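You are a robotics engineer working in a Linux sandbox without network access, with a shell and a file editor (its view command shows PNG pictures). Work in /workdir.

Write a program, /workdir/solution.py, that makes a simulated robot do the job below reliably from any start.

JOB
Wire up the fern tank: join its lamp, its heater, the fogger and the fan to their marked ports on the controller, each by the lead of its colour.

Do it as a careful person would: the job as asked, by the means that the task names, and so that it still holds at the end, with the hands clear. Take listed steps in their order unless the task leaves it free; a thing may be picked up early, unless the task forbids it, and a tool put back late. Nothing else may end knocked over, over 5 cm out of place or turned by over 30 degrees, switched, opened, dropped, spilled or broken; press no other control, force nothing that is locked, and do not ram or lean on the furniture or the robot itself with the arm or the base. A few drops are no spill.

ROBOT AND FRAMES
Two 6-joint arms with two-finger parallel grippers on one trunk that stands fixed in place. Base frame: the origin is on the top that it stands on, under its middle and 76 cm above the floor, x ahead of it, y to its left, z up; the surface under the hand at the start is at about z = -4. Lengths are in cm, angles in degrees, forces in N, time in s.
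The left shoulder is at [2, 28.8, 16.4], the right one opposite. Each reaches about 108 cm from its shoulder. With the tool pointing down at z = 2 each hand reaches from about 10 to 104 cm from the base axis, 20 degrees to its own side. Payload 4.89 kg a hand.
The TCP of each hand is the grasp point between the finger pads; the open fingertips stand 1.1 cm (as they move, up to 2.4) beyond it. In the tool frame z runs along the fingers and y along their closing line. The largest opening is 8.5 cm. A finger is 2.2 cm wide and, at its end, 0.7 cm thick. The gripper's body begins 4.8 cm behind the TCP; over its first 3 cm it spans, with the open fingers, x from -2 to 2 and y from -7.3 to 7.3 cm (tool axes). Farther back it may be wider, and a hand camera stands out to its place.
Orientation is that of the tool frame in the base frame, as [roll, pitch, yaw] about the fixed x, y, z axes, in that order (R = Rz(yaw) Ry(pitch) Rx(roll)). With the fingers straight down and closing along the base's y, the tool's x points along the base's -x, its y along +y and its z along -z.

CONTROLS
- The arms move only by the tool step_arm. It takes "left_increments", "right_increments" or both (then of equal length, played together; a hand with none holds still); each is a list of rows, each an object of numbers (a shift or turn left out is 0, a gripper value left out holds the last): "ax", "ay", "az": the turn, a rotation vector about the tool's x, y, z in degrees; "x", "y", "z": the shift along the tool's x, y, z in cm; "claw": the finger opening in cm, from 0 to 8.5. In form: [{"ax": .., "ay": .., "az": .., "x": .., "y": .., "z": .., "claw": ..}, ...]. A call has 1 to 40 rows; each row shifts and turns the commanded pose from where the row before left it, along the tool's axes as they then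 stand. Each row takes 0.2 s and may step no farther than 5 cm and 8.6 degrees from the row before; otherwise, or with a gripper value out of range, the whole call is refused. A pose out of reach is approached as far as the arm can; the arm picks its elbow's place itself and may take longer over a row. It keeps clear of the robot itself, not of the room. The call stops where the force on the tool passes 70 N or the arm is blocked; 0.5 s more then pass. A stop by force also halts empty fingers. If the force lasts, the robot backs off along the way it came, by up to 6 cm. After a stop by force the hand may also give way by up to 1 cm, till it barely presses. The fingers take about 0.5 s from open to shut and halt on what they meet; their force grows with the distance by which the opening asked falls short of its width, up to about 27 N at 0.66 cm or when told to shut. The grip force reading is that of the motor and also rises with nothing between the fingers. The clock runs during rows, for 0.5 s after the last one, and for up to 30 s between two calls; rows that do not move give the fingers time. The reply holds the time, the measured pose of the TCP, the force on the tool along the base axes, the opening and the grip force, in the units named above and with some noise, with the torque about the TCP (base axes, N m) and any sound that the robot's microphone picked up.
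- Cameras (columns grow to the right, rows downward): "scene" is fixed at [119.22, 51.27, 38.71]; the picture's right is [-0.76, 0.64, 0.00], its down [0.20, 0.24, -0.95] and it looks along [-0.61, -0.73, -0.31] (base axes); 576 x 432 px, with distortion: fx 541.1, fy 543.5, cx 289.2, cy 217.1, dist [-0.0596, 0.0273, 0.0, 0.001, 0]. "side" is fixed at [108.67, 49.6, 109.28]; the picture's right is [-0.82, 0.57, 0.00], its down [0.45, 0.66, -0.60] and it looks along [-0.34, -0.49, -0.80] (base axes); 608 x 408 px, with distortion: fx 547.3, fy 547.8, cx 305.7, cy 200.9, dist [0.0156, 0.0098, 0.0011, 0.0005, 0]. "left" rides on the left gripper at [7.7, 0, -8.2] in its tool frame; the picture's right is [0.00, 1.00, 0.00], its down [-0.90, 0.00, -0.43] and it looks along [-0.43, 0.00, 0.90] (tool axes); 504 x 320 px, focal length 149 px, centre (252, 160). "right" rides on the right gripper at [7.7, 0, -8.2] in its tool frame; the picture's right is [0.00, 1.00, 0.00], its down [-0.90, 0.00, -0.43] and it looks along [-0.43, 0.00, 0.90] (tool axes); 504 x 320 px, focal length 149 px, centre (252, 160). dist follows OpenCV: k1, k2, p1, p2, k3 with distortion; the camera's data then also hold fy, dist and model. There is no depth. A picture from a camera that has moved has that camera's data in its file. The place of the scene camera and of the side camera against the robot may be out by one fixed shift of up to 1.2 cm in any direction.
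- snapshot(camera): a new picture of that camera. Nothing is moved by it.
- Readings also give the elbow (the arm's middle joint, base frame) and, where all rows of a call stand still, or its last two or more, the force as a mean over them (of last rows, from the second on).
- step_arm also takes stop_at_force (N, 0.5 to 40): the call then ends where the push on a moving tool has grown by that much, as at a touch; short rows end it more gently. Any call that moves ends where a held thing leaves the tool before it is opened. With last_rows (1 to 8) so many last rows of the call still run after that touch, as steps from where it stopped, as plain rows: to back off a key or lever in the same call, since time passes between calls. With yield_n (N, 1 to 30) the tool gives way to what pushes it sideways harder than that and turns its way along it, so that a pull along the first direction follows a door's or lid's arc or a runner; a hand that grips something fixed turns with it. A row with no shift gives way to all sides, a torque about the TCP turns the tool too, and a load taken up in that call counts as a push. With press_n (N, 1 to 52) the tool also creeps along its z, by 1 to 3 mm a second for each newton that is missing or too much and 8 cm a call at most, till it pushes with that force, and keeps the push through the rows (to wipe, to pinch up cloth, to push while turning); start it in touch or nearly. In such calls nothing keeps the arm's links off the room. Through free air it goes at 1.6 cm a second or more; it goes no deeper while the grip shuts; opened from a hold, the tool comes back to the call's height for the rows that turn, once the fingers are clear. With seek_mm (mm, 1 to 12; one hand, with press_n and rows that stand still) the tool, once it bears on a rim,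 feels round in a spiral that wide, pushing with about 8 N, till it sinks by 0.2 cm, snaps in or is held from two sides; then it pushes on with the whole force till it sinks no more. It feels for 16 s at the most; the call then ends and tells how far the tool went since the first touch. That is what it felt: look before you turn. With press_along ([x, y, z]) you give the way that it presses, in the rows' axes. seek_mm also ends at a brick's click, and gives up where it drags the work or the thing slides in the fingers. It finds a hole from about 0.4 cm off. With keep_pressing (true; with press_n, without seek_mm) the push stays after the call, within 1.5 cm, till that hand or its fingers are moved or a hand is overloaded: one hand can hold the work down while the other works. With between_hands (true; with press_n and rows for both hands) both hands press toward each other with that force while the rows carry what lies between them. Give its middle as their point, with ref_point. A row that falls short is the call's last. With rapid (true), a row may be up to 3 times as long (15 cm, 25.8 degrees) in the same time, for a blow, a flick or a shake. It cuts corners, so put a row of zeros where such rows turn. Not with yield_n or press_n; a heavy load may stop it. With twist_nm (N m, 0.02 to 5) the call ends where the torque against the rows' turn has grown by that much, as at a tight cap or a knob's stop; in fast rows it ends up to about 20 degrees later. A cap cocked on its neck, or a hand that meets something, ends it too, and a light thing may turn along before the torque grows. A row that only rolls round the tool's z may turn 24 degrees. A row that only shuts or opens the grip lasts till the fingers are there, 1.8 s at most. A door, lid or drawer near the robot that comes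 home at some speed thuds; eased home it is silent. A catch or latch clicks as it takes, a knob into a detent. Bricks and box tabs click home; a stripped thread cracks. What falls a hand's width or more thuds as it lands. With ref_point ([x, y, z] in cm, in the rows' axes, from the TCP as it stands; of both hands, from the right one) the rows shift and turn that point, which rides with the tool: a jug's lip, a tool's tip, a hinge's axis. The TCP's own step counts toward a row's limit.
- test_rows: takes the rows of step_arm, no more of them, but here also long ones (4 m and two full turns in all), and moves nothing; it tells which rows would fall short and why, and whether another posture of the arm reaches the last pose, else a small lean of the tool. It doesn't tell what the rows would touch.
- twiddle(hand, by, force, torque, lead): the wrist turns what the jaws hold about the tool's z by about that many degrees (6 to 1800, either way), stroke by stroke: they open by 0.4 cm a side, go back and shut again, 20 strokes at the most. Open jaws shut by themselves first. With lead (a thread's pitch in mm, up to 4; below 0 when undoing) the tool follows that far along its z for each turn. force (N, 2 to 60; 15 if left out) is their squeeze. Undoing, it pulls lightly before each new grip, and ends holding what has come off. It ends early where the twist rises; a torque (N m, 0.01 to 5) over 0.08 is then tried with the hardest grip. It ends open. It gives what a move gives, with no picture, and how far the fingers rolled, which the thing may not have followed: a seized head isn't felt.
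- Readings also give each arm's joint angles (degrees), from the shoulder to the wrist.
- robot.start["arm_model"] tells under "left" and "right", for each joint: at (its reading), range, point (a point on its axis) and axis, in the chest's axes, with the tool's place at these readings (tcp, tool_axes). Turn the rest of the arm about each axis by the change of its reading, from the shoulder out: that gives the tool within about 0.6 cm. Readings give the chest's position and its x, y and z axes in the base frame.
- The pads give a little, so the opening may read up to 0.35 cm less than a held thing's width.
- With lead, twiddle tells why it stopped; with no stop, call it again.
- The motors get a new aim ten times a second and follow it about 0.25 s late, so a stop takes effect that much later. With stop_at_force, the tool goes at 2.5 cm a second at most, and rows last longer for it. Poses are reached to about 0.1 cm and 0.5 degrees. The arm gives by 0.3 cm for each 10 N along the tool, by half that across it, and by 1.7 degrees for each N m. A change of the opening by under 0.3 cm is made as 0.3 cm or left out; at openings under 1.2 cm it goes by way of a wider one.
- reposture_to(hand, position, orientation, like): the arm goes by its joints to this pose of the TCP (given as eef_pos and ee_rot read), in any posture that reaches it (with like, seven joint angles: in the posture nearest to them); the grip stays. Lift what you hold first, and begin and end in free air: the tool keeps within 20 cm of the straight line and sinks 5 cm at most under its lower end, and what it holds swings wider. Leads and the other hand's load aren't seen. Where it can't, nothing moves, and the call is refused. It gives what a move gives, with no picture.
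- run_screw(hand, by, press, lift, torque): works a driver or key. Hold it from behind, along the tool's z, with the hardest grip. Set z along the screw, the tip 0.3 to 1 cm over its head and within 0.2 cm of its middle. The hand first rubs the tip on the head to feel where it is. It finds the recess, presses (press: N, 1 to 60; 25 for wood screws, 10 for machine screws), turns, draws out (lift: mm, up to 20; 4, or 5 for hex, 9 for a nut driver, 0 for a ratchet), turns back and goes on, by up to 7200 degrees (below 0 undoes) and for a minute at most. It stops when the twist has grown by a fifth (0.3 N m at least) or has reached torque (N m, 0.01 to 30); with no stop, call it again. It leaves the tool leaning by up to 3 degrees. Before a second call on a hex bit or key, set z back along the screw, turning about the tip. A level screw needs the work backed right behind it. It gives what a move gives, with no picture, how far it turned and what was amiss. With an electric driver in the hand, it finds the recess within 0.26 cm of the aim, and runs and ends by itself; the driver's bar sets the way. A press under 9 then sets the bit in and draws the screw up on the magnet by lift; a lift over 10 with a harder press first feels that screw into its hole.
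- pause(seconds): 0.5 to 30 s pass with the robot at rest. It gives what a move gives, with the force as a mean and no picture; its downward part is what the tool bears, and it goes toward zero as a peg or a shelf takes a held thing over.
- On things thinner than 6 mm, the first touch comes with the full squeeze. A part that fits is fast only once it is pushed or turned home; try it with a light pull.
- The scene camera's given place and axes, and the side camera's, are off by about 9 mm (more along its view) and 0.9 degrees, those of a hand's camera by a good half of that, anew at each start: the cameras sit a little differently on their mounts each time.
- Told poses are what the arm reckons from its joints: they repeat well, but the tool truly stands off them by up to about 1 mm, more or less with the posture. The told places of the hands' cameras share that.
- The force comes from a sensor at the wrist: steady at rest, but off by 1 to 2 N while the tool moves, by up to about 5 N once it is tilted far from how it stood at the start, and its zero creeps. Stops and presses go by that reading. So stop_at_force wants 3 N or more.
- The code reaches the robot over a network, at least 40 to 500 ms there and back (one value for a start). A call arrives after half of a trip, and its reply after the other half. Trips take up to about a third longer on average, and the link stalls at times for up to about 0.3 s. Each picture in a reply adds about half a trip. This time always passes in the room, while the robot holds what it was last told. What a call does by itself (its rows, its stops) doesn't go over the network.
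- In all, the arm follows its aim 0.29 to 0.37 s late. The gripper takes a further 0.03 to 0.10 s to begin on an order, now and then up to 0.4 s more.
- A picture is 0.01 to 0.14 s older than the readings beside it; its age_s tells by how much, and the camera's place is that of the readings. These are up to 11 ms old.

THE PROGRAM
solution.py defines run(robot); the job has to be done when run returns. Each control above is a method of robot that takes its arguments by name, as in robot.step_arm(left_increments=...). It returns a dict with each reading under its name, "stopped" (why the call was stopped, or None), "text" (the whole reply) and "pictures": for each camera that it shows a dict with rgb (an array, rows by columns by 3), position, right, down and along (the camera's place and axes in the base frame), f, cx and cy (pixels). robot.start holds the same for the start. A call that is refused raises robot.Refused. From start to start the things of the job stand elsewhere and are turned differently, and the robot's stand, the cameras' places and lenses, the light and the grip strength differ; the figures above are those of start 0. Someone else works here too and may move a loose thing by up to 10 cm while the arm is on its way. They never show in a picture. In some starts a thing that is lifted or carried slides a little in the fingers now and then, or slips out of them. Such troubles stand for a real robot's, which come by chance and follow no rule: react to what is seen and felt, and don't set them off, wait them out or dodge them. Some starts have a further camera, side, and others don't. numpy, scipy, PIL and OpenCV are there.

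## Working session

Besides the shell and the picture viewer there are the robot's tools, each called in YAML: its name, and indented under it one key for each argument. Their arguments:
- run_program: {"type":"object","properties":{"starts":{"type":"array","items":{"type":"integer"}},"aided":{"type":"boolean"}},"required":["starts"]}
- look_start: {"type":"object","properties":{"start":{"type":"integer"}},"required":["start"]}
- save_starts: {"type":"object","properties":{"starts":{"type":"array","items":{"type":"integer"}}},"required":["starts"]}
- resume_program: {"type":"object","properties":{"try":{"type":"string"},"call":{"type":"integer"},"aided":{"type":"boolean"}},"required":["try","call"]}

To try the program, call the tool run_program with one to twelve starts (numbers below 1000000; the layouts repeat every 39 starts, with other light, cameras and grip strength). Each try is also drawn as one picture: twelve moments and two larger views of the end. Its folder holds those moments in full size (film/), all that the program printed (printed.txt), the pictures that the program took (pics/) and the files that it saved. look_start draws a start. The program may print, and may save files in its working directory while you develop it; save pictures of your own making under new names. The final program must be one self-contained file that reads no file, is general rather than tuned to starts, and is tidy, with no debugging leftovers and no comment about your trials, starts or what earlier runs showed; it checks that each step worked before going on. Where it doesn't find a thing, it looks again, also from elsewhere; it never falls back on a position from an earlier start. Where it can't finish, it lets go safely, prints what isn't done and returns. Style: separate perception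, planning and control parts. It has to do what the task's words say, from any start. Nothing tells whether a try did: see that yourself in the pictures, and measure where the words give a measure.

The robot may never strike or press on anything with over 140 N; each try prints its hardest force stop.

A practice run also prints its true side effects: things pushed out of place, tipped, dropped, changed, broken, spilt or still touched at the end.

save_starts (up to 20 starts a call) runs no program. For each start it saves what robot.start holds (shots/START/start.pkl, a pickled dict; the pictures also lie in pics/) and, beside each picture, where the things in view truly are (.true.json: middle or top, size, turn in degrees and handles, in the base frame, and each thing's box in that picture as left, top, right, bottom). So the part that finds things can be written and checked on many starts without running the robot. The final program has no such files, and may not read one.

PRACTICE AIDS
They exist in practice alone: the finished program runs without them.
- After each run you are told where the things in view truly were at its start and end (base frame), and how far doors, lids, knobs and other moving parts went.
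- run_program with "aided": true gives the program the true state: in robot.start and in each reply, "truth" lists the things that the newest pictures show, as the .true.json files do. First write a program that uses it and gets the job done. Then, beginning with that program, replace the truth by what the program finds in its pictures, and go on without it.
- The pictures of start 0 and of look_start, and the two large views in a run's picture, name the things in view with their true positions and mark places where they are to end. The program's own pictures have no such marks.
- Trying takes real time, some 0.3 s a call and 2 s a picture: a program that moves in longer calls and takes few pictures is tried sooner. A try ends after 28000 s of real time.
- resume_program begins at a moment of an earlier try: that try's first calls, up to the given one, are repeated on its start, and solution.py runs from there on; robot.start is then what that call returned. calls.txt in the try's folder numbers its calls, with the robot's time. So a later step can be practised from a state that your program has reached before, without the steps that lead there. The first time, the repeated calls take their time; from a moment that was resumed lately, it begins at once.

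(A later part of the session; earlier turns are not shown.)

```bash
cd /workdir; ls; wc -l src/*.py dev/*.py; cat src/a_base.py src/b_perc.py
```

```text
dev
pics
runs
shots
solution.py
src
start0
   83 src/a_base.py
  327 src/b_perc.py
  174 src/c_plan.py
   86 src/d_ctrl.py
   12 dev/chk.py
   36 dev/clear.py
   32 dev/collect.py
   24 dev/cols.py
   55 dev/exp1.py
   15 dev/fitb.py
  104 dev/head.py
   50 dev/kin.py
   34 dev/lib.py
   59 dev/model.py
   15 dev/mont.py
   39 dev/optroute.py
   23 dev/ortho.py
    2 dev/poses.py
    1 dev/probe_def.py
   16 dev/reach.py
    9 dev/route_def.py
    8 dev/rt.py
   14 dev/summ.py
    9 dev/t.py
   16 dev/t1.py
    8 dev/t2.py
   17 dev/t3.py
   24 dev/t4.py
   10 dev/t5.py
   21 dev/tri.py
   15 dev/tri2.py
   21 dev/zoom.py
 1359 total
"""Wire up the fern tank: plug each coloured lead into its device and its controller port.

Units are cm, degrees and N. Positions are in the base frame unless a name says otherwise.
"""
import itertools
from dataclasses import dataclass, field

import cv2
import numpy as np
from scipy import ndimage
from scipy.optimize import minimize
from scipy.spatial.transform import Rotation

# ---------------------------------------------------------------------------
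# Geometry of the kit and the hand
# ---------------------------------------------------------------------------

DEVICES = {"yellow": "lamp", "red": "heater", "blue": "fogger", "green": "fan"}

UP = np.array([0.0, 0.0, 1.0])
TABLE_Z = -4.0
BOARD_Z = -3.0
PLUG_WIDTH = 1.3
PLUG_LENGTH = 2.7
BARREL_LENGTH = 1.0
LABEL_HALF_WIDTH = 1.8
LABEL_BELOW = 1.3
LABEL_ABOVE = 2.3
BOARD_OUTLINE = np.array([[-49.0, -11.5], [33.0, 17.5]])
HOUSINGS = {
    "port": np.array([[0.0, -3.0, -4.0], [10.0, 3.0, 3.9]]),
    "heater": np.array([[0.0, -4.6, -4.0], [10.0, 15.6, 16.7]]),
    "lamp": np.array([[0.0, -4.6, -16.0], [10.0, 15.6, 3.4]]),
    "fogger": np.array([[0.0, -4.6, -4.0], [10.0, 4.6, 15.3]]),
    "fan": np.array([[0.0, -4.6, -4.0], [10.0, 4.6, 11.1]]),
}
PAD_HALF_WIDTH = 1.1
PAD_THICKNESS = 0.65
CAMERA_PLACE = np.array([7.7, 0.0, -8.2])
CAMERA_AXES = Rotation.from_euler("zy", [90.0, -25.5], degrees=True).as_matrix()


def turn(rotation_vector):
    return Rotation.from_rotvec(rotation_vector, degrees=True).as_matrix()


def turn_between(first, second):
    """Rotation vector, in the axes of `first`, that takes it to `second`."""
    return Rotation.from_matrix(first.T @ second).as_rotvec(degrees=True)


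def level(heading):
    """Axes of an upright thing whose x points along the heading."""
    return turn([0.0, 0.0, heading])


def wrap(angle):
    return (angle + 180.0) % 360.0 - 180.0


def box_corners(low, high):
    return np.array(list(itertools.product(*zip(low, high))), float)


def fingertip_reach(opening):
    """How far the fingertips stand beyond the TCP; the fingers swing on parallel links."""
    return np.sqrt(5.75 ** 2 - (opening / 2 - 0.57) ** 2) - 3.3


def finger_parts(opening):
    """Corners of the convex parts of both fingers and the palm, in tool axes."""
    inner, tip = opening / 2, fingertip_reach(opening)
    swing = np.arcsin(3.7 / 5.75) - np.arcsin((inner - 0.57) / 5.75)
    knuckle_y, knuckle_z = 3.75 + 3.15 * np.cos(swing), -8.6 + 3.15 * np.sin(swing)
    profiles = [
        (PAD_HALF_WIDTH, [(inner, tip), (inner + PAD_THICKNESS, tip), (inner, tip - 3.8), (inner + 0.8, tip - 3.8)]),
        (0.8, [(inner + 0.7, tip - 1.0), (inner + 1.3, tip - 1.4), (inner + 3.1, tip - 4.8), (inner + 0.5, tip - 5.0)]),
        (1.2, [(inner + 3.1, tip - 4.8), (knuckle_y, knuckle_z), (3.0, -9.0), (inner + 1.5, tip - 5.0)]),
        (1.9, [(inner + 0.1, tip - 4.2), (inner + 1.3, tip - 4.2), (2.0, -7.0), (0.7, -7.0)]),
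    ]
    return [np.array([[x, side * y, z] for x in (-half, half) for y, z in profile])
            for half, profile in profiles for side in (-1, 1)] + [box_corners([-2.5, -3, -8], [2.5, 3, -4.8])]


# ---------------------------------------------------------------------------
# Perception
# ---------------------------------------------------------------------------

@dataclass
class Plug:
    colour: str
    middle: np.ndarray
    heading: float
    score: float


@dataclass(eq=False)
class Socket:
    """A marked socket; the heading is the way in, the housing a box in its axes from the hole."""
    colour: str
    hole: np.ndarray
    heading: float
    name: str = ""
    housing: tuple = ()
    filled: bool = False


class Bench:
    """The board with its sockets, and the housings that the hands must keep clear of."""

    def __init__(self, labels):
        """`labels` holds the two sockets of each colour; the four closest together are the controller's."""
        def spread(choice):
            return np.ptp([socket.hole for socket in choice], axis=0).sum()

        ports = min(itertools.product(*labels.values()), key=spread)
        self.ports = {socket.colour: socket for socket in ports}
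        self.inlets = {socket.colour: socket for pair in labels.values() for socket in pair if socket not in ports}
        self.sockets = [*self.ports.values(), *self.inlets.values()]
        for colour, device in DEVICES.items():
            self.ports[colour].name, self.ports[colour].housing = f"controller's {device} port", HOUSINGS["port"]
            self.inlets[colour].name, self.inlets[colour].housing = device, HOUSINGS[device]
        holes = np.array([socket.hole for socket in self.sockets])
        self.heading = np.degrees(np.arctan(np.polyfit(holes[:, 0], holes[:, 1], 1)[0]))
        self.origin = np.mean([socket.hole for socket in ports], 0) * [1, 1, 0]
        for socket in self.sockets:
            socket.heading = self.heading - 90

    def local(self, points):
        """Along the row of devices, out from their fronts and up, from the controller's middle."""
        return (points - self.origin) @ level(self.heading)

    def place(self, along, out, height):
        return self.origin + level(self.heading) @ [along, out, height]

    def floor(self, points):
        flat = self.local(points)[..., :2]
        return np.where(((flat > BOARD_OUTLINE[0]) & (flat < BOARD_OUTLINE[1])).all(-1), BOARD_Z, TABLE_Z)

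    def distance(self, points):
        """From each point to the nearest housing."""
        distances = []
        for socket in self.sockets:
            local = (points - socket.hole) @ level(socket.heading)
            beyond = np.maximum(socket.housing[0] - local, local - socket.housing[1])
            distances.append(np.linalg.norm(np.maximum(beyond, 0), axis=-1) + np.minimum(beyond.max(-1), 0))
        return np.min(distances, 0)


class View:
    """One picture of a hand camera, with the camera's corrected place."""

    def __init__(self, picture, position, axes):
        self.rgb = np.asarray(picture["rgb"], np.float32)[..., :3]
        self.position, self.axes = position, axes
        self.focal = np.array([picture["f"], picture.get("fy", picture["f"])])
        self.centre = np.array([picture["cx"], picture["cy"]])
        self.covered = np.zeros(self.rgb.shape[:2], np.float32)
        self.indices = {}

    def project(self, points):
        local = (np.asarray(points) - self.position) @ self.axes
        return local[..., :2] / np.maximum(local[..., 2:], 0.1) * self.focal + self.centre

    def shows(self, points):
        """Whether the points lie in the picture and clear of the fingers."""
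        u, v = np.moveaxis(self.project(points), -1, 0)
        height, width = self.rgb.shape[:2]
        inside = (u > 8) & (u < width - 8) & (v > 8) & (v < height - 8)
        return inside & (sample(self.covered, np.stack([u, v], -1)) < 0.5)

    def cover(self, parts):
        """Mark what the hand's own parts, each given by its corners, hide."""
        for corners in parts:
            hull = cv2.convexHull(np.round(self.project(corners)).astype(np.int32))
            cv2.fillConvexPoly(self.covered, hull, 1.0)
        self.covered = cv2.dilate(self.covered, np.ones((7, 7), np.uint8))

    def ray(self, pixel):
        direction = self.axes @ np.append((np.asarray(pixel) - self.centre) / self.focal, 1.0)
        return direction / np.linalg.norm(direction)

    def index(self, colour):
        """How strongly each pixel shows the colour; independent of the light's strength."""
        if colour not in self.indices:
            r, g, b = cv2.split(cv2.GaussianBlur(self.rgb, (0, 0), 0.6))
            value = np.maximum(np.maximum(r, g), b) + 8
            if colour == "dark":
                self.indices[colour] = -value / np.median(value)
            else:
                self.indices[colour] = {
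                    "yellow": 1.6 * (np.minimum(r, g) - b) - 0.22 * value,
                    "red": r - g - np.abs(g - b) + 0.08 * value,
                    "green": 1.5 * (g - np.maximum(r, b)) + 0.05 * value,
                    "blue": 1.3 * (b - (r + g) / 2) + 0.1 * value,
                }[colour] / value
        return self.indices[colour]


def sample(image, pixels):
    pixels = np.asarray(pixels)
    values = ndimage.map_coordinates(image, pixels.reshape(-1, 2).T[::-1], order=1, mode="nearest")
    return values.reshape(pixels.shape[:-1])


def climb(score, start, steps):
    """The parameters near `start` with the highest score."""
    start, steps = np.asarray(start, float), np.asarray(steps, float)
    simplex = np.vstack([np.zeros(len(start)), np.eye(len(start))])
    found = minimize(lambda k: -score(start + k * steps), simplex[0], method="Nelder-Mead",
                     options={"initial_simplex": simplex, "xatol": 0.02, "fatol": 1e-4})
    return start + found.x * steps


def pad_edges(opening):
    """Points on the free edges of both finger pads: pairs along each edge, and a point inside."""
    tip, half = fingertip_reach(opening), PAD_HALF_WIDTH
    first, second, inside = [], [], []
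    for side in (-1, 1):
        inner, outer = side * opening / 2, side * (opening / 2 + PAD_THICKNESS)
        for a, b, count in (([half, inner, tip], [half, outer, tip], 8),
                            ([half, inner, tip], [-half, inner, tip], 8),
                            ([-half, inner, tip], [-half, inner, tip - 3.0], 8),
                            ([half, outer, tip], [half, outer, tip - 1.0], 4)):
            points = np.linspace(a, b, count + 4)
            first.append(points[2:-2])
            second.append(points[3:-1])
            inside.append(np.tile([0.3, (inner + outer) / 2, tip - 1.0], (count, 1)))
    return np.array([np.vstack(part) for part in (first, second, inside)])


def calibrate_mount(shots):
    """The camera's true place and axes on the hand, from the fingers' outline in (picture, opening) pairs."""
    views = [(View(picture, CAMERA_PLACE, CAMERA_AXES), pad_edges(opening)) for picture, opening in shots]

    def mount(change):
        return CAMERA_PLACE + CAMERA_AXES @ change[:3], CAMERA_AXES @ turn([0.0, 0.0, change[3]])

    def contrast(change, gap):
        scores = []
        for view, edges in views:
            view.position, view.axes = mount(change)
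            first, second, inside = view.project(edges)
            normals = (second - first)[:, ::-1] * [1, -1]
            normals *= (np.sign(np.sum(normals * (first - inside), 1)) / np.linalg.norm(normals, axis=1))[:, None]
            inner, outer = sample(view.index("dark"), [first - gap * normals, first + gap * normals])
            scores.append(np.tanh(1.5 * (inner - outer)).mean())
        return np.mean(scores)

    across = np.arange(-1.6, 1.61, 0.2)
    grid = itertools.product(across, across, np.arange(-2.4, 2.41, 0.3), [0.0])
    change = np.array(max(grid, key=lambda c: contrast(np.array(c), 2.5)))
    for gap in (2.0, 1.0):
        change = climb(lambda c: contrast(c, gap), change, [0.05 * gap] * 3 + [0.3 * gap])
    return mount(change), contrast(change, 2.0)


def label_points(margin):
    """Points just inside and just outside a label's edge, from its hole; x points into the hole."""
    inside, outside = [], []
    for points, m in ((inside, -margin), (outside, margin)):
        for height in (-0.8, -0.3, 0.2, 0.7):
            points += [[0, side * (LABEL_HALF_WIDTH + m), height] for side in (-1, 1)]
        for across in (-1.1, -0.4, 0.4, 1.1):
            points += [[0, across, -LABEL_BELOW - m]]
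    inside += [[0, across, 0.7] for across in (-0.6, 0.6)]
    outside += [[0, across, LABEL_ABOVE + margin] for across in (-0.9, 0.9)]
    return np.array(inside), np.array(outside)


def label_score(views, colour, holes, heading, margin):
    """How well a label with its hole at each of `holes` fits the pictures that show that place."""
    inside, outside = (holes[..., None, :] + points @ level(heading).T for points in label_points(margin))
    total, count = 0.0, 0.0
    for view in views:
        image = np.clip(view.index(colour), 0.25, 0.75)
        seen = view.shows(holes)
        step = sample(image, view.project(inside)) - sample(image, view.project(outside))
        total, count = total + seen * 2 * step.mean(-1), count + seen
    return total / np.maximum(count, min(len(views), 2))


def find_labels(views, colour, low, high, headings, most):
    """The best labels of a colour within a box, as (hole, heading)."""
    grid = np.stack(np.meshgrid(*(np.arange(a, b + 0.1, 0.9) for a, b in zip(low, high))), -1).reshape(-1, 3)
    coloured = sum(view.shows(grid) * (sample(view.index(colour), view.project(grid - 0.8 * UP)) > 0.4)
                   for view in views)
    grid = grid[coloured >= min(len(views), 2)]
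    scores = np.array([label_score(views, colour, grid, heading, 0.6) for heading in headings])
    found = []
    while len(found) < most and scores.size and scores.max() > 0.4:
        k, i = np.unravel_index(scores.argmax(), scores.shape)
        hole = climb(lambda p: label_score(views, colour, p, headings[k], 0.4), grid[i], [0.4] * 3)
        if label_score(views, colour, hole, headings[k], 0.5) > 0.55:
            found.append((hole, headings[k]))
        scores[:, np.linalg.norm(grid - grid[i], axis=1) < 6] = 0
    return found


def find_hole(view, colour, guess, heading, reach):
    """The ray through the dark hole on a label, looked for within `reach` of the guess."""
    pitch = 0.04
    span = np.arange(-reach - 1.0, reach + 1.01, pitch)
    across, height = np.meshgrid(span, span)
    points = guess + np.dstack([0 * across, across, height]) @ level(heading).T
    chroma = np.clip(view.index(colour), 0, None) * view.rgb.max(2)
    pixels = view.project(points)
    patch = cv2.GaussianBlur(sample(chroma, pixels), (0, 0), 0.17 / pitch)
    tint = cv2.GaussianBlur(sample(view.index(colour), pixels), (0, 0), 0.1 / pitch)
    around = [np.round(0.72 / pitch * np.array([np.cos(a), np.sin(a)])).astype(int)
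              for a in np.radians(np.arange(0, 360, 45))]
    ring = np.array([np.roll(patch, shift, (0, 1)) for shift in around])
    on_label = np.min([np.roll(tint, shift, (0, 1)) for shift in around], 0) > 0.38
    depth = (1 - patch / (ring.mean(0) + 1)) * on_label * (np.hypot(across, height) < reach)
    depth *= ring.min(0) > 0.6 * ring.mean(0)
    best = np.unravel_index(depth.argmax(), depth.shape)
    if depth[best] < 0.25 or patch[best] > ndimage.minimum_filter(patch, 7)[best] + 0.03 * ring.mean(0)[best]:
        return None
    weight = np.clip(depth - 0.6 * depth[best], 0, None) * (np.linalg.norm(points - points[best], axis=2) < 0.5)
    return view.ray(view.project(np.tensordot(weight, points, 2) / weight.sum()))


def meet(rays, guess, doubt):
    """The point nearest to all rays (origin, direction); `doubt` is how far off the guess may be."""
    normal, target = np.eye(3) / doubt ** 2, guess / doubt ** 2
    for origin, direction in rays:
        across = (np.eye(3) - np.outer(direction, direction)) / (0.005 * np.linalg.norm(guess - origin)) ** 2
        normal, target = normal + across, target + across @ origin
    return np.linalg.solve(normal, target)


def outline(view, corners, count=36):
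    """Evenly spread points on the outline of a convex body, and the outward normals there."""
    hull = cv2.convexHull(view.project(corners).astype(np.float32))[:, 0].astype(float)
    edges = np.roll(hull, -1, 0) - hull
    lengths = np.linalg.norm(edges, axis=1) + 1e-6
    ends = np.cumsum(lengths)
    along = (np.arange(count) + 0.5) / count * ends[-1]
    k = np.searchsorted(ends, along)
    tangents = edges[k] / lengths[k, None]
    return hull[k] + tangents * (along - ends[k] + lengths[k])[:, None], tangents[:, ::-1] * [1, -1]


def plug_score(views, colour, middle, axes, margin):
    """How well a plug's body, x toward its tip, fits the pictures."""
    half = np.array([PLUG_LENGTH, PLUG_WIDTH - 0.1, PLUG_WIDTH - 0.1]) / 2
    corners = middle + box_corners(-half, half) @ axes.T
    scores = []
    for view in views:
        points, normals = outline(view, corners)
        gap = max(0.8, margin * view.focal[0] / np.linalg.norm(middle - view.position))
        inner, outer = sample(view.index(colour), [points - gap * normals, points + gap * normals])
        scores.append(np.mean(np.tanh(2 * (inner - outer)) * np.clip(inner / 0.4, 0, 1)))
    return np.mean(scores)


def cable_score(views, colour, middle, axes):
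    """How surely an unbroken cable leaves the plug's rear end."""
    behind = np.arange(0.4, 2.3, 0.3)[:, None]
    aside = np.linspace(-1, 1, 9) * (0.1 + 0.3 * behind)
    points = middle + np.dstack([0 * aside - PLUG_LENGTH / 2 - behind, aside, 0 * aside - 0.1 * behind]) @ axes.T
    return np.mean([sample(view.index(colour), view.project(points)).max(1).min() for view in views])


def fit_plug(views, colour, guess):
    """Fit a plug that lies level at the height of the guess."""
    def pose(p):
        return np.append(p[:2], guess[2]), level(p[2])

    def score(p, margin):
        return plug_score(views, colour, *pose(p), margin)

    best = max((np.append(guess[:2] + shift * level(heading)[:2, 0], heading)
                for heading in range(0, 180, 15) for shift in (-0.6, 0.0, 0.6)), key=lambda p: score(p, 0.3))
    for margin in (0.3, 0.12):
        best = climb(lambda p: score(p, margin), best, [margin, margin, 20 * margin])
    best = max((best, best + [0, 0, 180]), key=lambda p: cable_score(views, colour, *pose(p)))
    return Plug(colour, pose(best)[0], wrap(best[2]), score(best, 0.25))


def find_plugs(views, colour, bench, centre, reach):
    """The loose plugs of a colour within `reach` of a place, best first."""
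    pitch = 0.15
    x, y = np.meshgrid(*(np.arange(c - reach, c + reach, pitch) for c in centre[:2]))
    ground = np.dstack([x, y, 0 * x])
    ground[..., 2] = bench.floor(ground) + PLUG_WIDTH / 2
    seen = np.array([view.shows(ground) for view in views])
    tint = np.array([sample(view.index(colour), view.project(ground)) > 0.4 for view in views])
    solid = (tint | ~seen).all(0) & seen.any(0) & (bench.distance(ground) > 0.2)
    thickness = ndimage.gaussian_filter(ndimage.distance_transform_edt(solid) * pitch, 2)
    peaks = (thickness > 0.34) & (thickness < 1.3) & (thickness == ndimage.maximum_filter(thickness, 21))
    fits = [fit_plug([view for view in views if view.shows(guess)], colour, guess) for guess in ground[peaks][:16]]
    found = []
    for plug in sorted(fits, key=lambda fit: -fit.score):
        if plug.score > 0.45 and all(np.linalg.norm(plug.middle - other.middle) > 2.5 for other in found):
            found.append(plug)
    return found


def measure_socket(views, socket, reach):
    """Update a socket from the pictures that show its hole from near by; tell how many did."""
    rays = []
    for view in views:
        if view.shows(socket.hole) and np.linalg.norm(view.position - socket.hole) < 30:
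            direction = find_hole(view, socket.colour, socket.hole, socket.heading, reach)
            if direction is not None:
                rays.append((view.position, direction))
    if rays:
        socket.hole = meet(rays, socket.hole, 0.5 * reach)
    return len(rays)
```

```bash
cd /workdir; cat src/c_plan.py src/d_ctrl.py
```

```text
# ---------------------------------------------------------------------------
# Planning
# ---------------------------------------------------------------------------

GRASP_TILT = 30.0
GRASP_OPENING = 2.8
ELBOW_CEILING = 45.2


class Trouble(Exception):
    """A step did not work."""


@dataclass
class Pose:
    position: np.ndarray
    axes: np.ndarray

    def shifted(self, shift):
        return Pose(self.position + shift, self.axes)

    def points(self, local):
        return self.position + np.asarray(local) @ self.axes.T

    def toward(self, other, share):
        return Pose(self.position + share * (other.position - self.position),
                    self.axes @ turn(share * turn_between(self.axes, other.axes)))

    def steps_to(self, other, shift, angle):
        return max(np.linalg.norm(other.position - self.position) / shift,
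                   np.linalg.norm(turn_between(self.axes, other.axes)) / angle)


def grip(heading, tilt, roll=0.0):
    """Tool axes facing along the heading, camera behind: leaning back by tilt and sideways by roll."""
    return level(heading) @ turn([roll, 0, 0]) @ np.diag([-1.0, 1.0, -1.0]) @ turn([0, -tilt, 0])


def posture(base, shoulder, elbow, pitch, side, spin):
    """Joint angles; pitch is how far the tool is raised from straight down."""
    return np.array([base, shoulder, 0.0, elbow, shoulder + elbow + pitch, side, spin])


class Kinematics:
    MOVING = [0, 1, 3, 4, 5, 6]

    def __init__(self, model, chest, elbow_ceiling):
        self.zero, self.range = np.array(model["at"]), np.array(model["range"])
        self.pivots, self.axes = np.array(model["point"]) + chest, np.array(model["axis"])
        self.tool = Pose(np.array(model["tcp"]) + chest, np.array(model["tool_axes"]).T)
        self.elbow_ceiling = elbow_ceiling

    def forward(self, joints):
        """The tool's pose, and each moving joint's pivot and axis."""
        rotation, shift, pivots, axes = np.eye(3), np.zeros(3), [], []
        for k in self.MOVING:
            pivots.append(rotation @ self.pivots[k] + shift)
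            axes.append(rotation @ self.axes[k] / np.linalg.norm(self.axes[k]))
            step = cv2.Rodrigues(axes[-1] * np.radians(joints[k] - self.zero[k]))[0]
            rotation, shift = step @ rotation, step @ (shift - pivots[-1]) + pivots[-1]
        return Pose(rotation @ self.tool.position + shift, rotation @ self.tool.axes), np.array(pivots), np.array(axes)

    def solve(self, pose, near):
        """Joint angles for a pose, not fully stretched and with the elbow low enough; else None."""
        joints = np.array(near, float)
        for _ in range(60):
            reached, pivots, axes = self.forward(joints)
            error = np.append(pose.position - reached.position, 30 * cv2.Rodrigues(pose.axes @ reached.axes.T)[0])
            if np.linalg.norm(error) < 0.01:
                in_range = np.all((joints >= self.range[:, 0]) & (joints <= self.range[:, 1]))
                return joints if in_range and joints[3] > 24 and pivots[2, 2] < self.elbow_ceiling else None
            jacobian = np.vstack([np.cross(axes, reached.position - pivots).T, 30 * axes.T])
            change = np.degrees(jacobian.T @ np.linalg.solve(jacobian @ jacobian.T + np.eye(6), error))
            joints[self.MOVING] += change * min(1.0, 15 / np.abs(change).max())
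            joints[3] = max(joints[3], 10.0)
        return None

    def sweep(self, first, last):
        """The tool's poses while all joints move evenly from one posture to another."""
        count = int(np.abs(last - first).max() / 2) + 2
        return [self.forward(joints)[0] for joints in np.linspace(first, last, count)[1:]]


def hand_points(opening):
    """Points over the surface of the hand and wrist, in tool axes."""
    parts = finger_parts(opening) + [box_corners([6.0, -2.0, -10.0], [9.4, 2.0, -7.0]),
                                     box_corners([-6.8, -2.0, -13.0], [-4.0, 2.0, -8.5])]
    points = [np.linspace(a, b, 4) for corners in parts for a, b in itertools.combinations(corners, 2)]
    angles = np.radians(np.arange(0, 360, 30))
    points += [np.c_[4.4 * np.cos(angles), 4.4 * np.sin(angles), 0 * angles + z] for z in range(-9, -31, -2)]
    return np.unique(np.vstack(points).round(1), axis=0)


def route_under_shelf(joints):
    """Postures that bring the right arm from between the wall, a bracket and the shelf to under that shelf."""
    base, shoulder, _, elbow, _, _, spin = joints
    if shoulder < -5:
        fold = [posture(base, shoulder, elbow + 15, 45, 80, spin), posture(base, shoulder, 156, 70, 70, 0),
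                posture(-36, shoulder, 156, 70, 62, 0), posture(-36, -9, 156.5, 75, 62, 0),
                posture(-22, 3, 156, 75, 62, 0), posture(0, 5, 148, 70, 62, 0)]
    else:
        fold = [posture(base, shoulder, elbow + 1, 25, 90, spin), posture(base, 4, 135, 65, 80, spin)]
    return fold + [posture(25, 6, 140, 65, 80, 10), posture(51, 8, 120, 20, 90, 30), posture(51, 30, 88, 0, 90, 40),
                   posture(51, 56, 48, 0, 90, 80), posture(24, 56, 48, 0, 90, 114)]


class Planner:
    """Finds poses and paths for one hand that are in reach and clear of the housings."""

    def __init__(self, kinematics, bench, seed):
        self.kinematics, self.bench, self.seed = kinematics, bench, seed

    def reaches(self, *poses):
        return all(self.kinematics.solve(pose, self.seed) is not None for pose in poses)

    def clearance(self, poses, opening):
        points = hand_points(opening)
        return min(self.bench.distance(pose.points(points)).min() for pose in poses)

    def least_roll(self, poses_for):
        """The sideways lean nearest to none at which all of `poses_for(roll)` are in reach."""
        for roll in sorted(range(-45, 46, 5), key=abs):
            if self.reaches(*poses_for(roll)):
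                return roll
        raise Trouble("a place is out of reach")

    def reachable(self, position, heading, tilt):
        roll = self.least_roll(lambda roll: [Pose(position, grip(heading, tilt, roll))])
        return Pose(position, grip(heading, tilt, roll))

    def grasp(self, plug):
        """A pose with the fingertips on either side of a plug, and one above it to come down from."""
        options = itertools.product((0, 8, -8, 16, -16, 24, -24), (0, 5, -5, 10, -10, 15, -15))
        for skew, roll in sorted(options, key=lambda option: abs(option[0]) + 2 * abs(option[1])):
            opening = GRASP_OPENING + abs(skew) / 60
            axes = grip(plug.heading + skew, GRASP_TILT, roll)
            tips = np.vstack(finger_parts(opening - 0.6)[:2]) @ axes.T
            position = plug.middle + 0.1 * level(plug.heading)[:, 0] - axes @ [-0.1, 0, fingertip_reach(PLUG_WIDTH) - 0.5]
            position[2] = plug.middle[2] - PLUG_WIDTH / 2 + 0.1 - tips[:, 2].min()
            pose = Pose(position, axes)
            above = pose.shifted(4.5 * level(plug.heading + skew) @ turn([roll, 0, 0]) @ UP)
            if self.clearance([pose, pose.toward(above, 0.5), above], opening) > 0.6 and self.reaches(pose, above):
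                return pose, above, opening
        raise Trouble(f"no way to grasp the {plug.colour} plug where it lies")

    def path(self, joints, goal, opening):
        """Poses from the present posture to the goal; by way of the free lane if a housing is in the way."""
        start = self.kinematics.forward(joints)[0]
        needed = min(1.5, self.clearance([start, goal], opening) - 0.2)
        for out in (None, 9.0, 14.0):
            stops = [start, goal] if out is None else [start, self.in_lane(start, out), self.in_lane(goal, out), goal]
            vias = [a.toward(b, share) for a, b in zip(stops, stops[1:])
                    for share in np.linspace(0, 1, int(a.steps_to(b, 6, 25)) + 2)[1:]]
            poses, last = [], joints
            for via in vias:
                solved = self.kinematics.solve(via, last)
                if solved is not None:
                    poses += self.kinematics.sweep(last, solved)
                    last = solved
            if solved is not None and self.clearance(poses, opening) > needed:
                return poses
        raise Trouble("no clear path")

    def in_lane(self, pose, out):
        along, present, height = self.bench.local(pose.position)
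        return Pose(self.bench.place(along, max(out, present), height), pose.axes)


def holding_pose(held, tip, heading, roll):
    """The tool pose that puts the held plug's tip at a place, pointing level along the heading."""
    axes = level(heading) @ turn([roll, 0, 0]) @ held.axes.T
    return Pose(tip - axes @ held.points([PLUG_LENGTH / 2 + BARREL_LENGTH, 0, 0]), axes)


# ---------------------------------------------------------------------------
# Control
# ---------------------------------------------------------------------------

class Hand:
    """One arm with its gripper and camera."""

    def __init__(self, robot, side, elbow_ceiling):
        self.robot, self.side, self.reply = robot, side, robot.start
        self.kinematics = Kinematics(robot.start["arm_model"][side], np.array(robot.start["chest position"]),
                                     elbow_ceiling)
        self.mount = CAMERA_PLACE, CAMERA_AXES
        self.planner = None

    def reading(self, name):
        return np.array(self.reply[f"{self.side}_{name}"], float)

    @property
    def pose(self):
        return Pose(self.reading("eef_pos"), Rotation.from_euler("xyz", self.reading("ee_rot"), degrees=True).as_matrix())

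    @property
    def joints(self):
        return self.reading("joint angles")

    @property
    def opening(self):
        return float(self.reading("width"))

    def step(self, rows, **options):
        self.reply = self.robot.step_arm(**{f"{self.side}_increments": rows}, **options)
        return self.reply["stopped"]

    def follow(self, poses, shift=3.0, angle=7.0, **options):
        """Go through the poses with a soft start and end, at most `shift` and `angle` a row."""
        poses = [self.pose, *poses]
        marks = np.cumsum([0.0] + [a.steps_to(b, shift, angle) + 1e-6 for a, b in zip(poses, poses[1:])])
        count = int(marks[-1]) + 3
        speeds = np.minimum(1.0, np.minimum(np.arange(count) + 0.5, count - 0.5 - np.arange(count)) / 2)
        rows, last = [], poses[0]
        for index in np.interp(np.cumsum(speeds) / speeds.sum() * marks[-1], marks, np.arange(len(poses))):
            k = min(int(index), len(poses) - 2)
            pose = poses[k].toward(poses[k + 1], index - k)
            values = [*(last.axes.T @ (pose.position - last.position)), *turn_between(last.axes, pose.axes)]
            rows.append(dict(zip(("x", "y", "z", "ax", "ay", "az"), map(float, values))))
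            last = pose
        for first in range(0, len(rows), 40):
            stopped = self.step(rows[first:first + 40], **options)
            if stopped and "stop_at_force" in options:
                return stopped
            if stopped or "leant on" in self.reply["text"]:
                raise Trouble(f"the {self.side} arm met something: {stopped}")
        if self.pose.steps_to(poses[-1], 1.5, 5.0) > 1:
            raise Trouble(f"the {self.side} arm fell short")
        return None

    def travel(self, goal, **options):
        self.follow(self.planner.path(self.joints, goal, self.opening), **options)

    def take_posture(self, joints, **options):
        self.follow(self.kinematics.sweep(self.joints, joints), **options)

    def set_opening(self, opening):
        self.step([{"claw": float(opening)}])

    def picture(self):
        return self.robot.snapshot(camera=self.side)["pictures"][self.side]

    def look(self):
        picture = self.picture()
        axes = np.array([picture["right"], picture["down"], picture["along"]]).T @ CAMERA_AXES.T
        tool = Pose(np.array(picture["position"]) - axes @ CAMERA_PLACE, axes)
        view = View(picture, tool.points(self.mount[0]), axes @ self.mount[1])
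        view.cover([tool.points(corners) for corners in finger_parts(self.opening)])
        view.tool = tool
        return view

    def calibrate(self):
        shots = []
        for opening in (8.5, 2.0):
            self.set_opening(opening)
            shots.append((self.picture(), self.opening))
        self.mount, quality = calibrate_mount(shots)
        return quality > 0.45
```

```bash
cd /workdir; cat dev/exp1.py dev/lib.py; ls runs runs/013_start1 runs/013_start1/film runs/013_start1/pics
```

```text
import pickle
np.set_printoptions(precision=2,suppress=True,linewidth=170)
class Spy:
    def __init__(s,r): s.r=r;s.start=r.start;s.Refused=r.Refused;s.log=[];s.T={}
    def __getattr__(s,n):
        def f(**k):
            o=getattr(s.r,n)(**k);s.log.append((n,k,o));s.truth=o.get('truth',[])
            for t in s.truth: s.T[t['name']]=t
            return o
        return f
def plugs(spy,c): return [(t['centre'],t.get('tilt')) for t in spy.truth if t['name']==c+' barrel plug']
def run(robot):
    spy=Spy(robot)
    try: go(spy)
    finally: pickle.dump((spy.log,SAVE),open('log.pkl','wb'))
SAVE={}
def txt(h): return ' | '.join(l for l in h.reply['text'].split('\n') if not l.startswith(('left_','right_','chest')))
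def go(robot):
    L=Hand(robot,'left',100)
    L.follow([Pose(np.array([55,12,20.]),grip(-90,0))]);print('cal',L.calibrate(),L.mount[0]);SAVE['mount']=L.mount
    views=[]
    for x in (45,62,79):
        L.follow([Pose(np.array([x,2,12.]),grip(-90,42))]);views.append(L.look())
    labels={c:[Socket(c,*f) for f in find_labels(views,c,[15,-45,-1.2],[110,-8,15],[-90],2)] for c in DEVICES}
    print({c:[s.hole for s in v] for c,v in labels.items()})
    B=Bench(labels);print(B.origin,B.heading)
    L.planner=P=Planner(L.kinematics,B,L.joints)
    for c in ('red','yellow'):
        views=[]
        for a in (-26,-20):
            L.travel(P.reachable(B.place(a,15,9),B.heading-90,8));views.append(L.look())
        for s in B.sockets: print(s.name,measure_socket(views,s,1.5),s.hole)
        F=find_plugs(views,c,B,B.place(-32,10,0),15);print(F,plugs(robot,c))
        pose,above,w=P.grasp(F[0]);L.set_opening(w);L.travel(above)
        v=L.look();plug=fit_plug([v],c,F[0].middle);print(plug)
        pose,above,w=P.grasp(plug);print('down',L.follow([pose.shifted(.8*UP)],1.5),L.follow([pose],.3,stop_at_force=5),L.reading('contact_force'),L.pose.position-pose.position)
        L.look();L.set_opening(0);print('shut',L.opening,L.reading('finger_force'),L.reading('contact_force'))
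        held=Pose(L.pose.axes.T@(plug.middle-L.pose.position)*[1,0,1],L.pose.axes.T@level(plug.heading));print(held)
        L.follow([above],1.5);v=L.look();print('lifted',plugs(robot,c),v.tool.points(held.position),L.opening,L.reading('contact_force'))
        s=B.ports[c];way=level(s.heading)[:,0]
        roll=P.least_roll(lambda r:[holding_pose(held,s.hole+d,s.heading,r) for d in(way,-5*way+5*UP)]);views=[]
        for d in (-5*way+6*UP,-2.5*way+3*UP):
            L.travel(holding_pose(held,s.hole+d,s.heading,roll),shift=2);views.append(L.look())
        print('roll',roll,measure_socket(views,s,1.5),s.hole,plugs(robot,c),views[-1].tool.points(held.position),L.reading('contact_force'))
        L.follow([holding_pose(held,s.hole-3*way,s.heading,roll)],1);L.look()
        L.follow([holding_pose(held,s.hole-.6*way,s.heading,roll)],1);L.look()
        depth=lambda:((L.pose.points(held.points([PLUG_LENGTH/2+BARREL_LENGTH,0,0]))-s.hole)@level(s.heading),L.reading('contact_force'),L.opening)
        print('before',*depth(),plugs(robot,c))
        L.step([{'x':0.}]*5,press_n=26,press_along=held.axes[:,0].tolist(),seek_mm=4);print('pressed',*depth(),txt(L));L.look();print(plugs(robot,c))
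        for k in range(4):
            d=-.1*held.axes[:,0];L.step([dict(x=d[0],y=d[1],z=d[2]),{'x':0.},{'x':0.}]);print('pull',*depth(),txt(L))
            if L.reading('contact_force')@way>4: break
        L.look();print(plugs(robot,c))
        L.set_opening(2.8);L.follow([L.pose.shifted(5*UP-2*way)],1.5);L.look();print('end',plugs(robot,c),robot.T.get('controller',{}).get('centre'));robot.snapshot(camera='scene')
import sys,pickle,glob,json
import numpy as np
from PIL import Image,ImageDraw
for f in sorted(glob.glob('/workdir/src/[ab]_*.py')): exec(open(f).read())
np.set_printoptions(precision=2,suppress=True,linewidth=170)
def pose(rd,h): return np.array(rd[h+'_eef_pos']),Rotation.from_euler('xyz',rd[h+'_ee_rot'],degrees=True).as_matrix()
def told(pic): return np.array(pic['position']),np.array([pic['right'],pic['down'],pic['along']]).T
def mount(pic,rd,h):
    p,R=pose(rd,h);c,A=told(pic);return R.T@(c-p),R.T@A
def draw(view,box,k,pts=(),gamma=1,lines=()):
    x0,y0,x1,y1=box=[int(v) for v in box]
    a=Image.fromarray((255*(view.rgb/255)**gamma).astype('u1')).crop(box).resize(((x1-x0)*k,(y1-y0)*k),Image.BICUBIC);d=ImageDraw.Draw(a)
    for u,v in pts: X,Y=(u-x0+.5)*k,(v-y0+.5)*k;d.ellipse([X-1,Y-1,X+1,Y+1],fill='magenta')
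    for L in lines: d.line([((u-x0+.5)*k,(v-y0+.5)*k) for u,v in L],fill='cyan')
    return a
def sheet(ims,out='/workdir/dev/z.png',cols=3):
    w=max(i.width for i in ims);h=max(i.height for i in ims)
    M=Image.new('RGB',(w*cols,h*((len(ims)+cols-1)//cols)))
    for k,i in enumerate(ims): M.paste(i,((k%cols)*w,(k//cols)*h))
    M.save(out)
_t=np.radians(25.5)
NOM=(np.array([7.7,0,-8.2]),np.array([[0,1,0],[-np.cos(_t),0,-np.sin(_t)],[-np.sin(_t),0,np.cos(_t)]]).T)
def tool(pic):
    c,A=told(pic);R=A@NOM[1].T;return c-R@NOM[0],R
def mkview(pic,cal,w):
    p,R=tool(pic);v=View(pic,p+R@cal[0],R@cal[1]);v.cover([p+c@R.T for c in finger_parts(w)]);return v
def load(d):
    L=pickle.load(open(d+'/log.pkl','rb'));V={};cal={};T={}
    for tag,h,r,rd in L:
        if tag in('S1','R0'): cal[h]=calibrate_mount([(r['pictures'][h],8.52)])[0]
    for tag,h,r,rd in L:
        if h in cal: V[tag]=mkview(r['pictures'][h],cal[h],rd[h+'_width'])
        for t in r['truth']: T[t['name']+(' far' if 'plug' in t['name'] and t['centre'][0]>70 else '')]=t
    return V,T
runs:
003_start0
004_start0
004_start3
005_start0
006_start11
007_start11
007_start2
007_start3
008_start0
008_start11
009_start1
009_start15
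009_start2
009_start26
010_start1
010_start15
010_start26
011_start1
012_start0
012_start1
012_start15
012_start26
013_start1

runs/013_start1:
calls.txt
film
film.png
log.pkl
pics
printed.txt
solution.py

runs/013_start1/film:
00_0s.png
01_12s.png
02_18s.png
03_32s.png
04_37s.png
05_54s.png
06_54s.png
07_66s.png
08_76s.png
09_87s.png
10_92s.png
11_92s.png

runs/013_start1/pics:
000_left.json
000_left.png
000_right.json
000_right.png
000_scene.json
000_scene.png
000_side.json
000_side.png
003_left.json
003_left.png
006_left.json
006_left.png
008_left.json
008_left.png
011_left.json
011_left.png
013_left.json
013_left.png
016_left.json
016_left.png
018_left.json
018_left.png
022_left.json
022_left.png
025_left.json
025_left.png
029_left.json
029_left.png
031_left.json
031_left.png
034_left.json
034_left.png
036_left.json
036_left.png
038_left.json
038_left.png
041_left.json
041_left.png
044_left.json
044_left.png
048_left.json
048_left.png
049_scene.json
049_scene.png
051_left.json
051_left.png
053_left.json
053_left.png
057_left.json
057_left.png
061_left.json
061_left.png
064_left.json
064_left.png
067_left.json
067_left.png
069_left.json
069_left.png
071_left.json
071_left.png
074_left.json
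074_left.png
076_left.json
076_left.png
080_left.json
080_left.png
083_left.json
083_left.png
085_scene.json
085_scene.png
```

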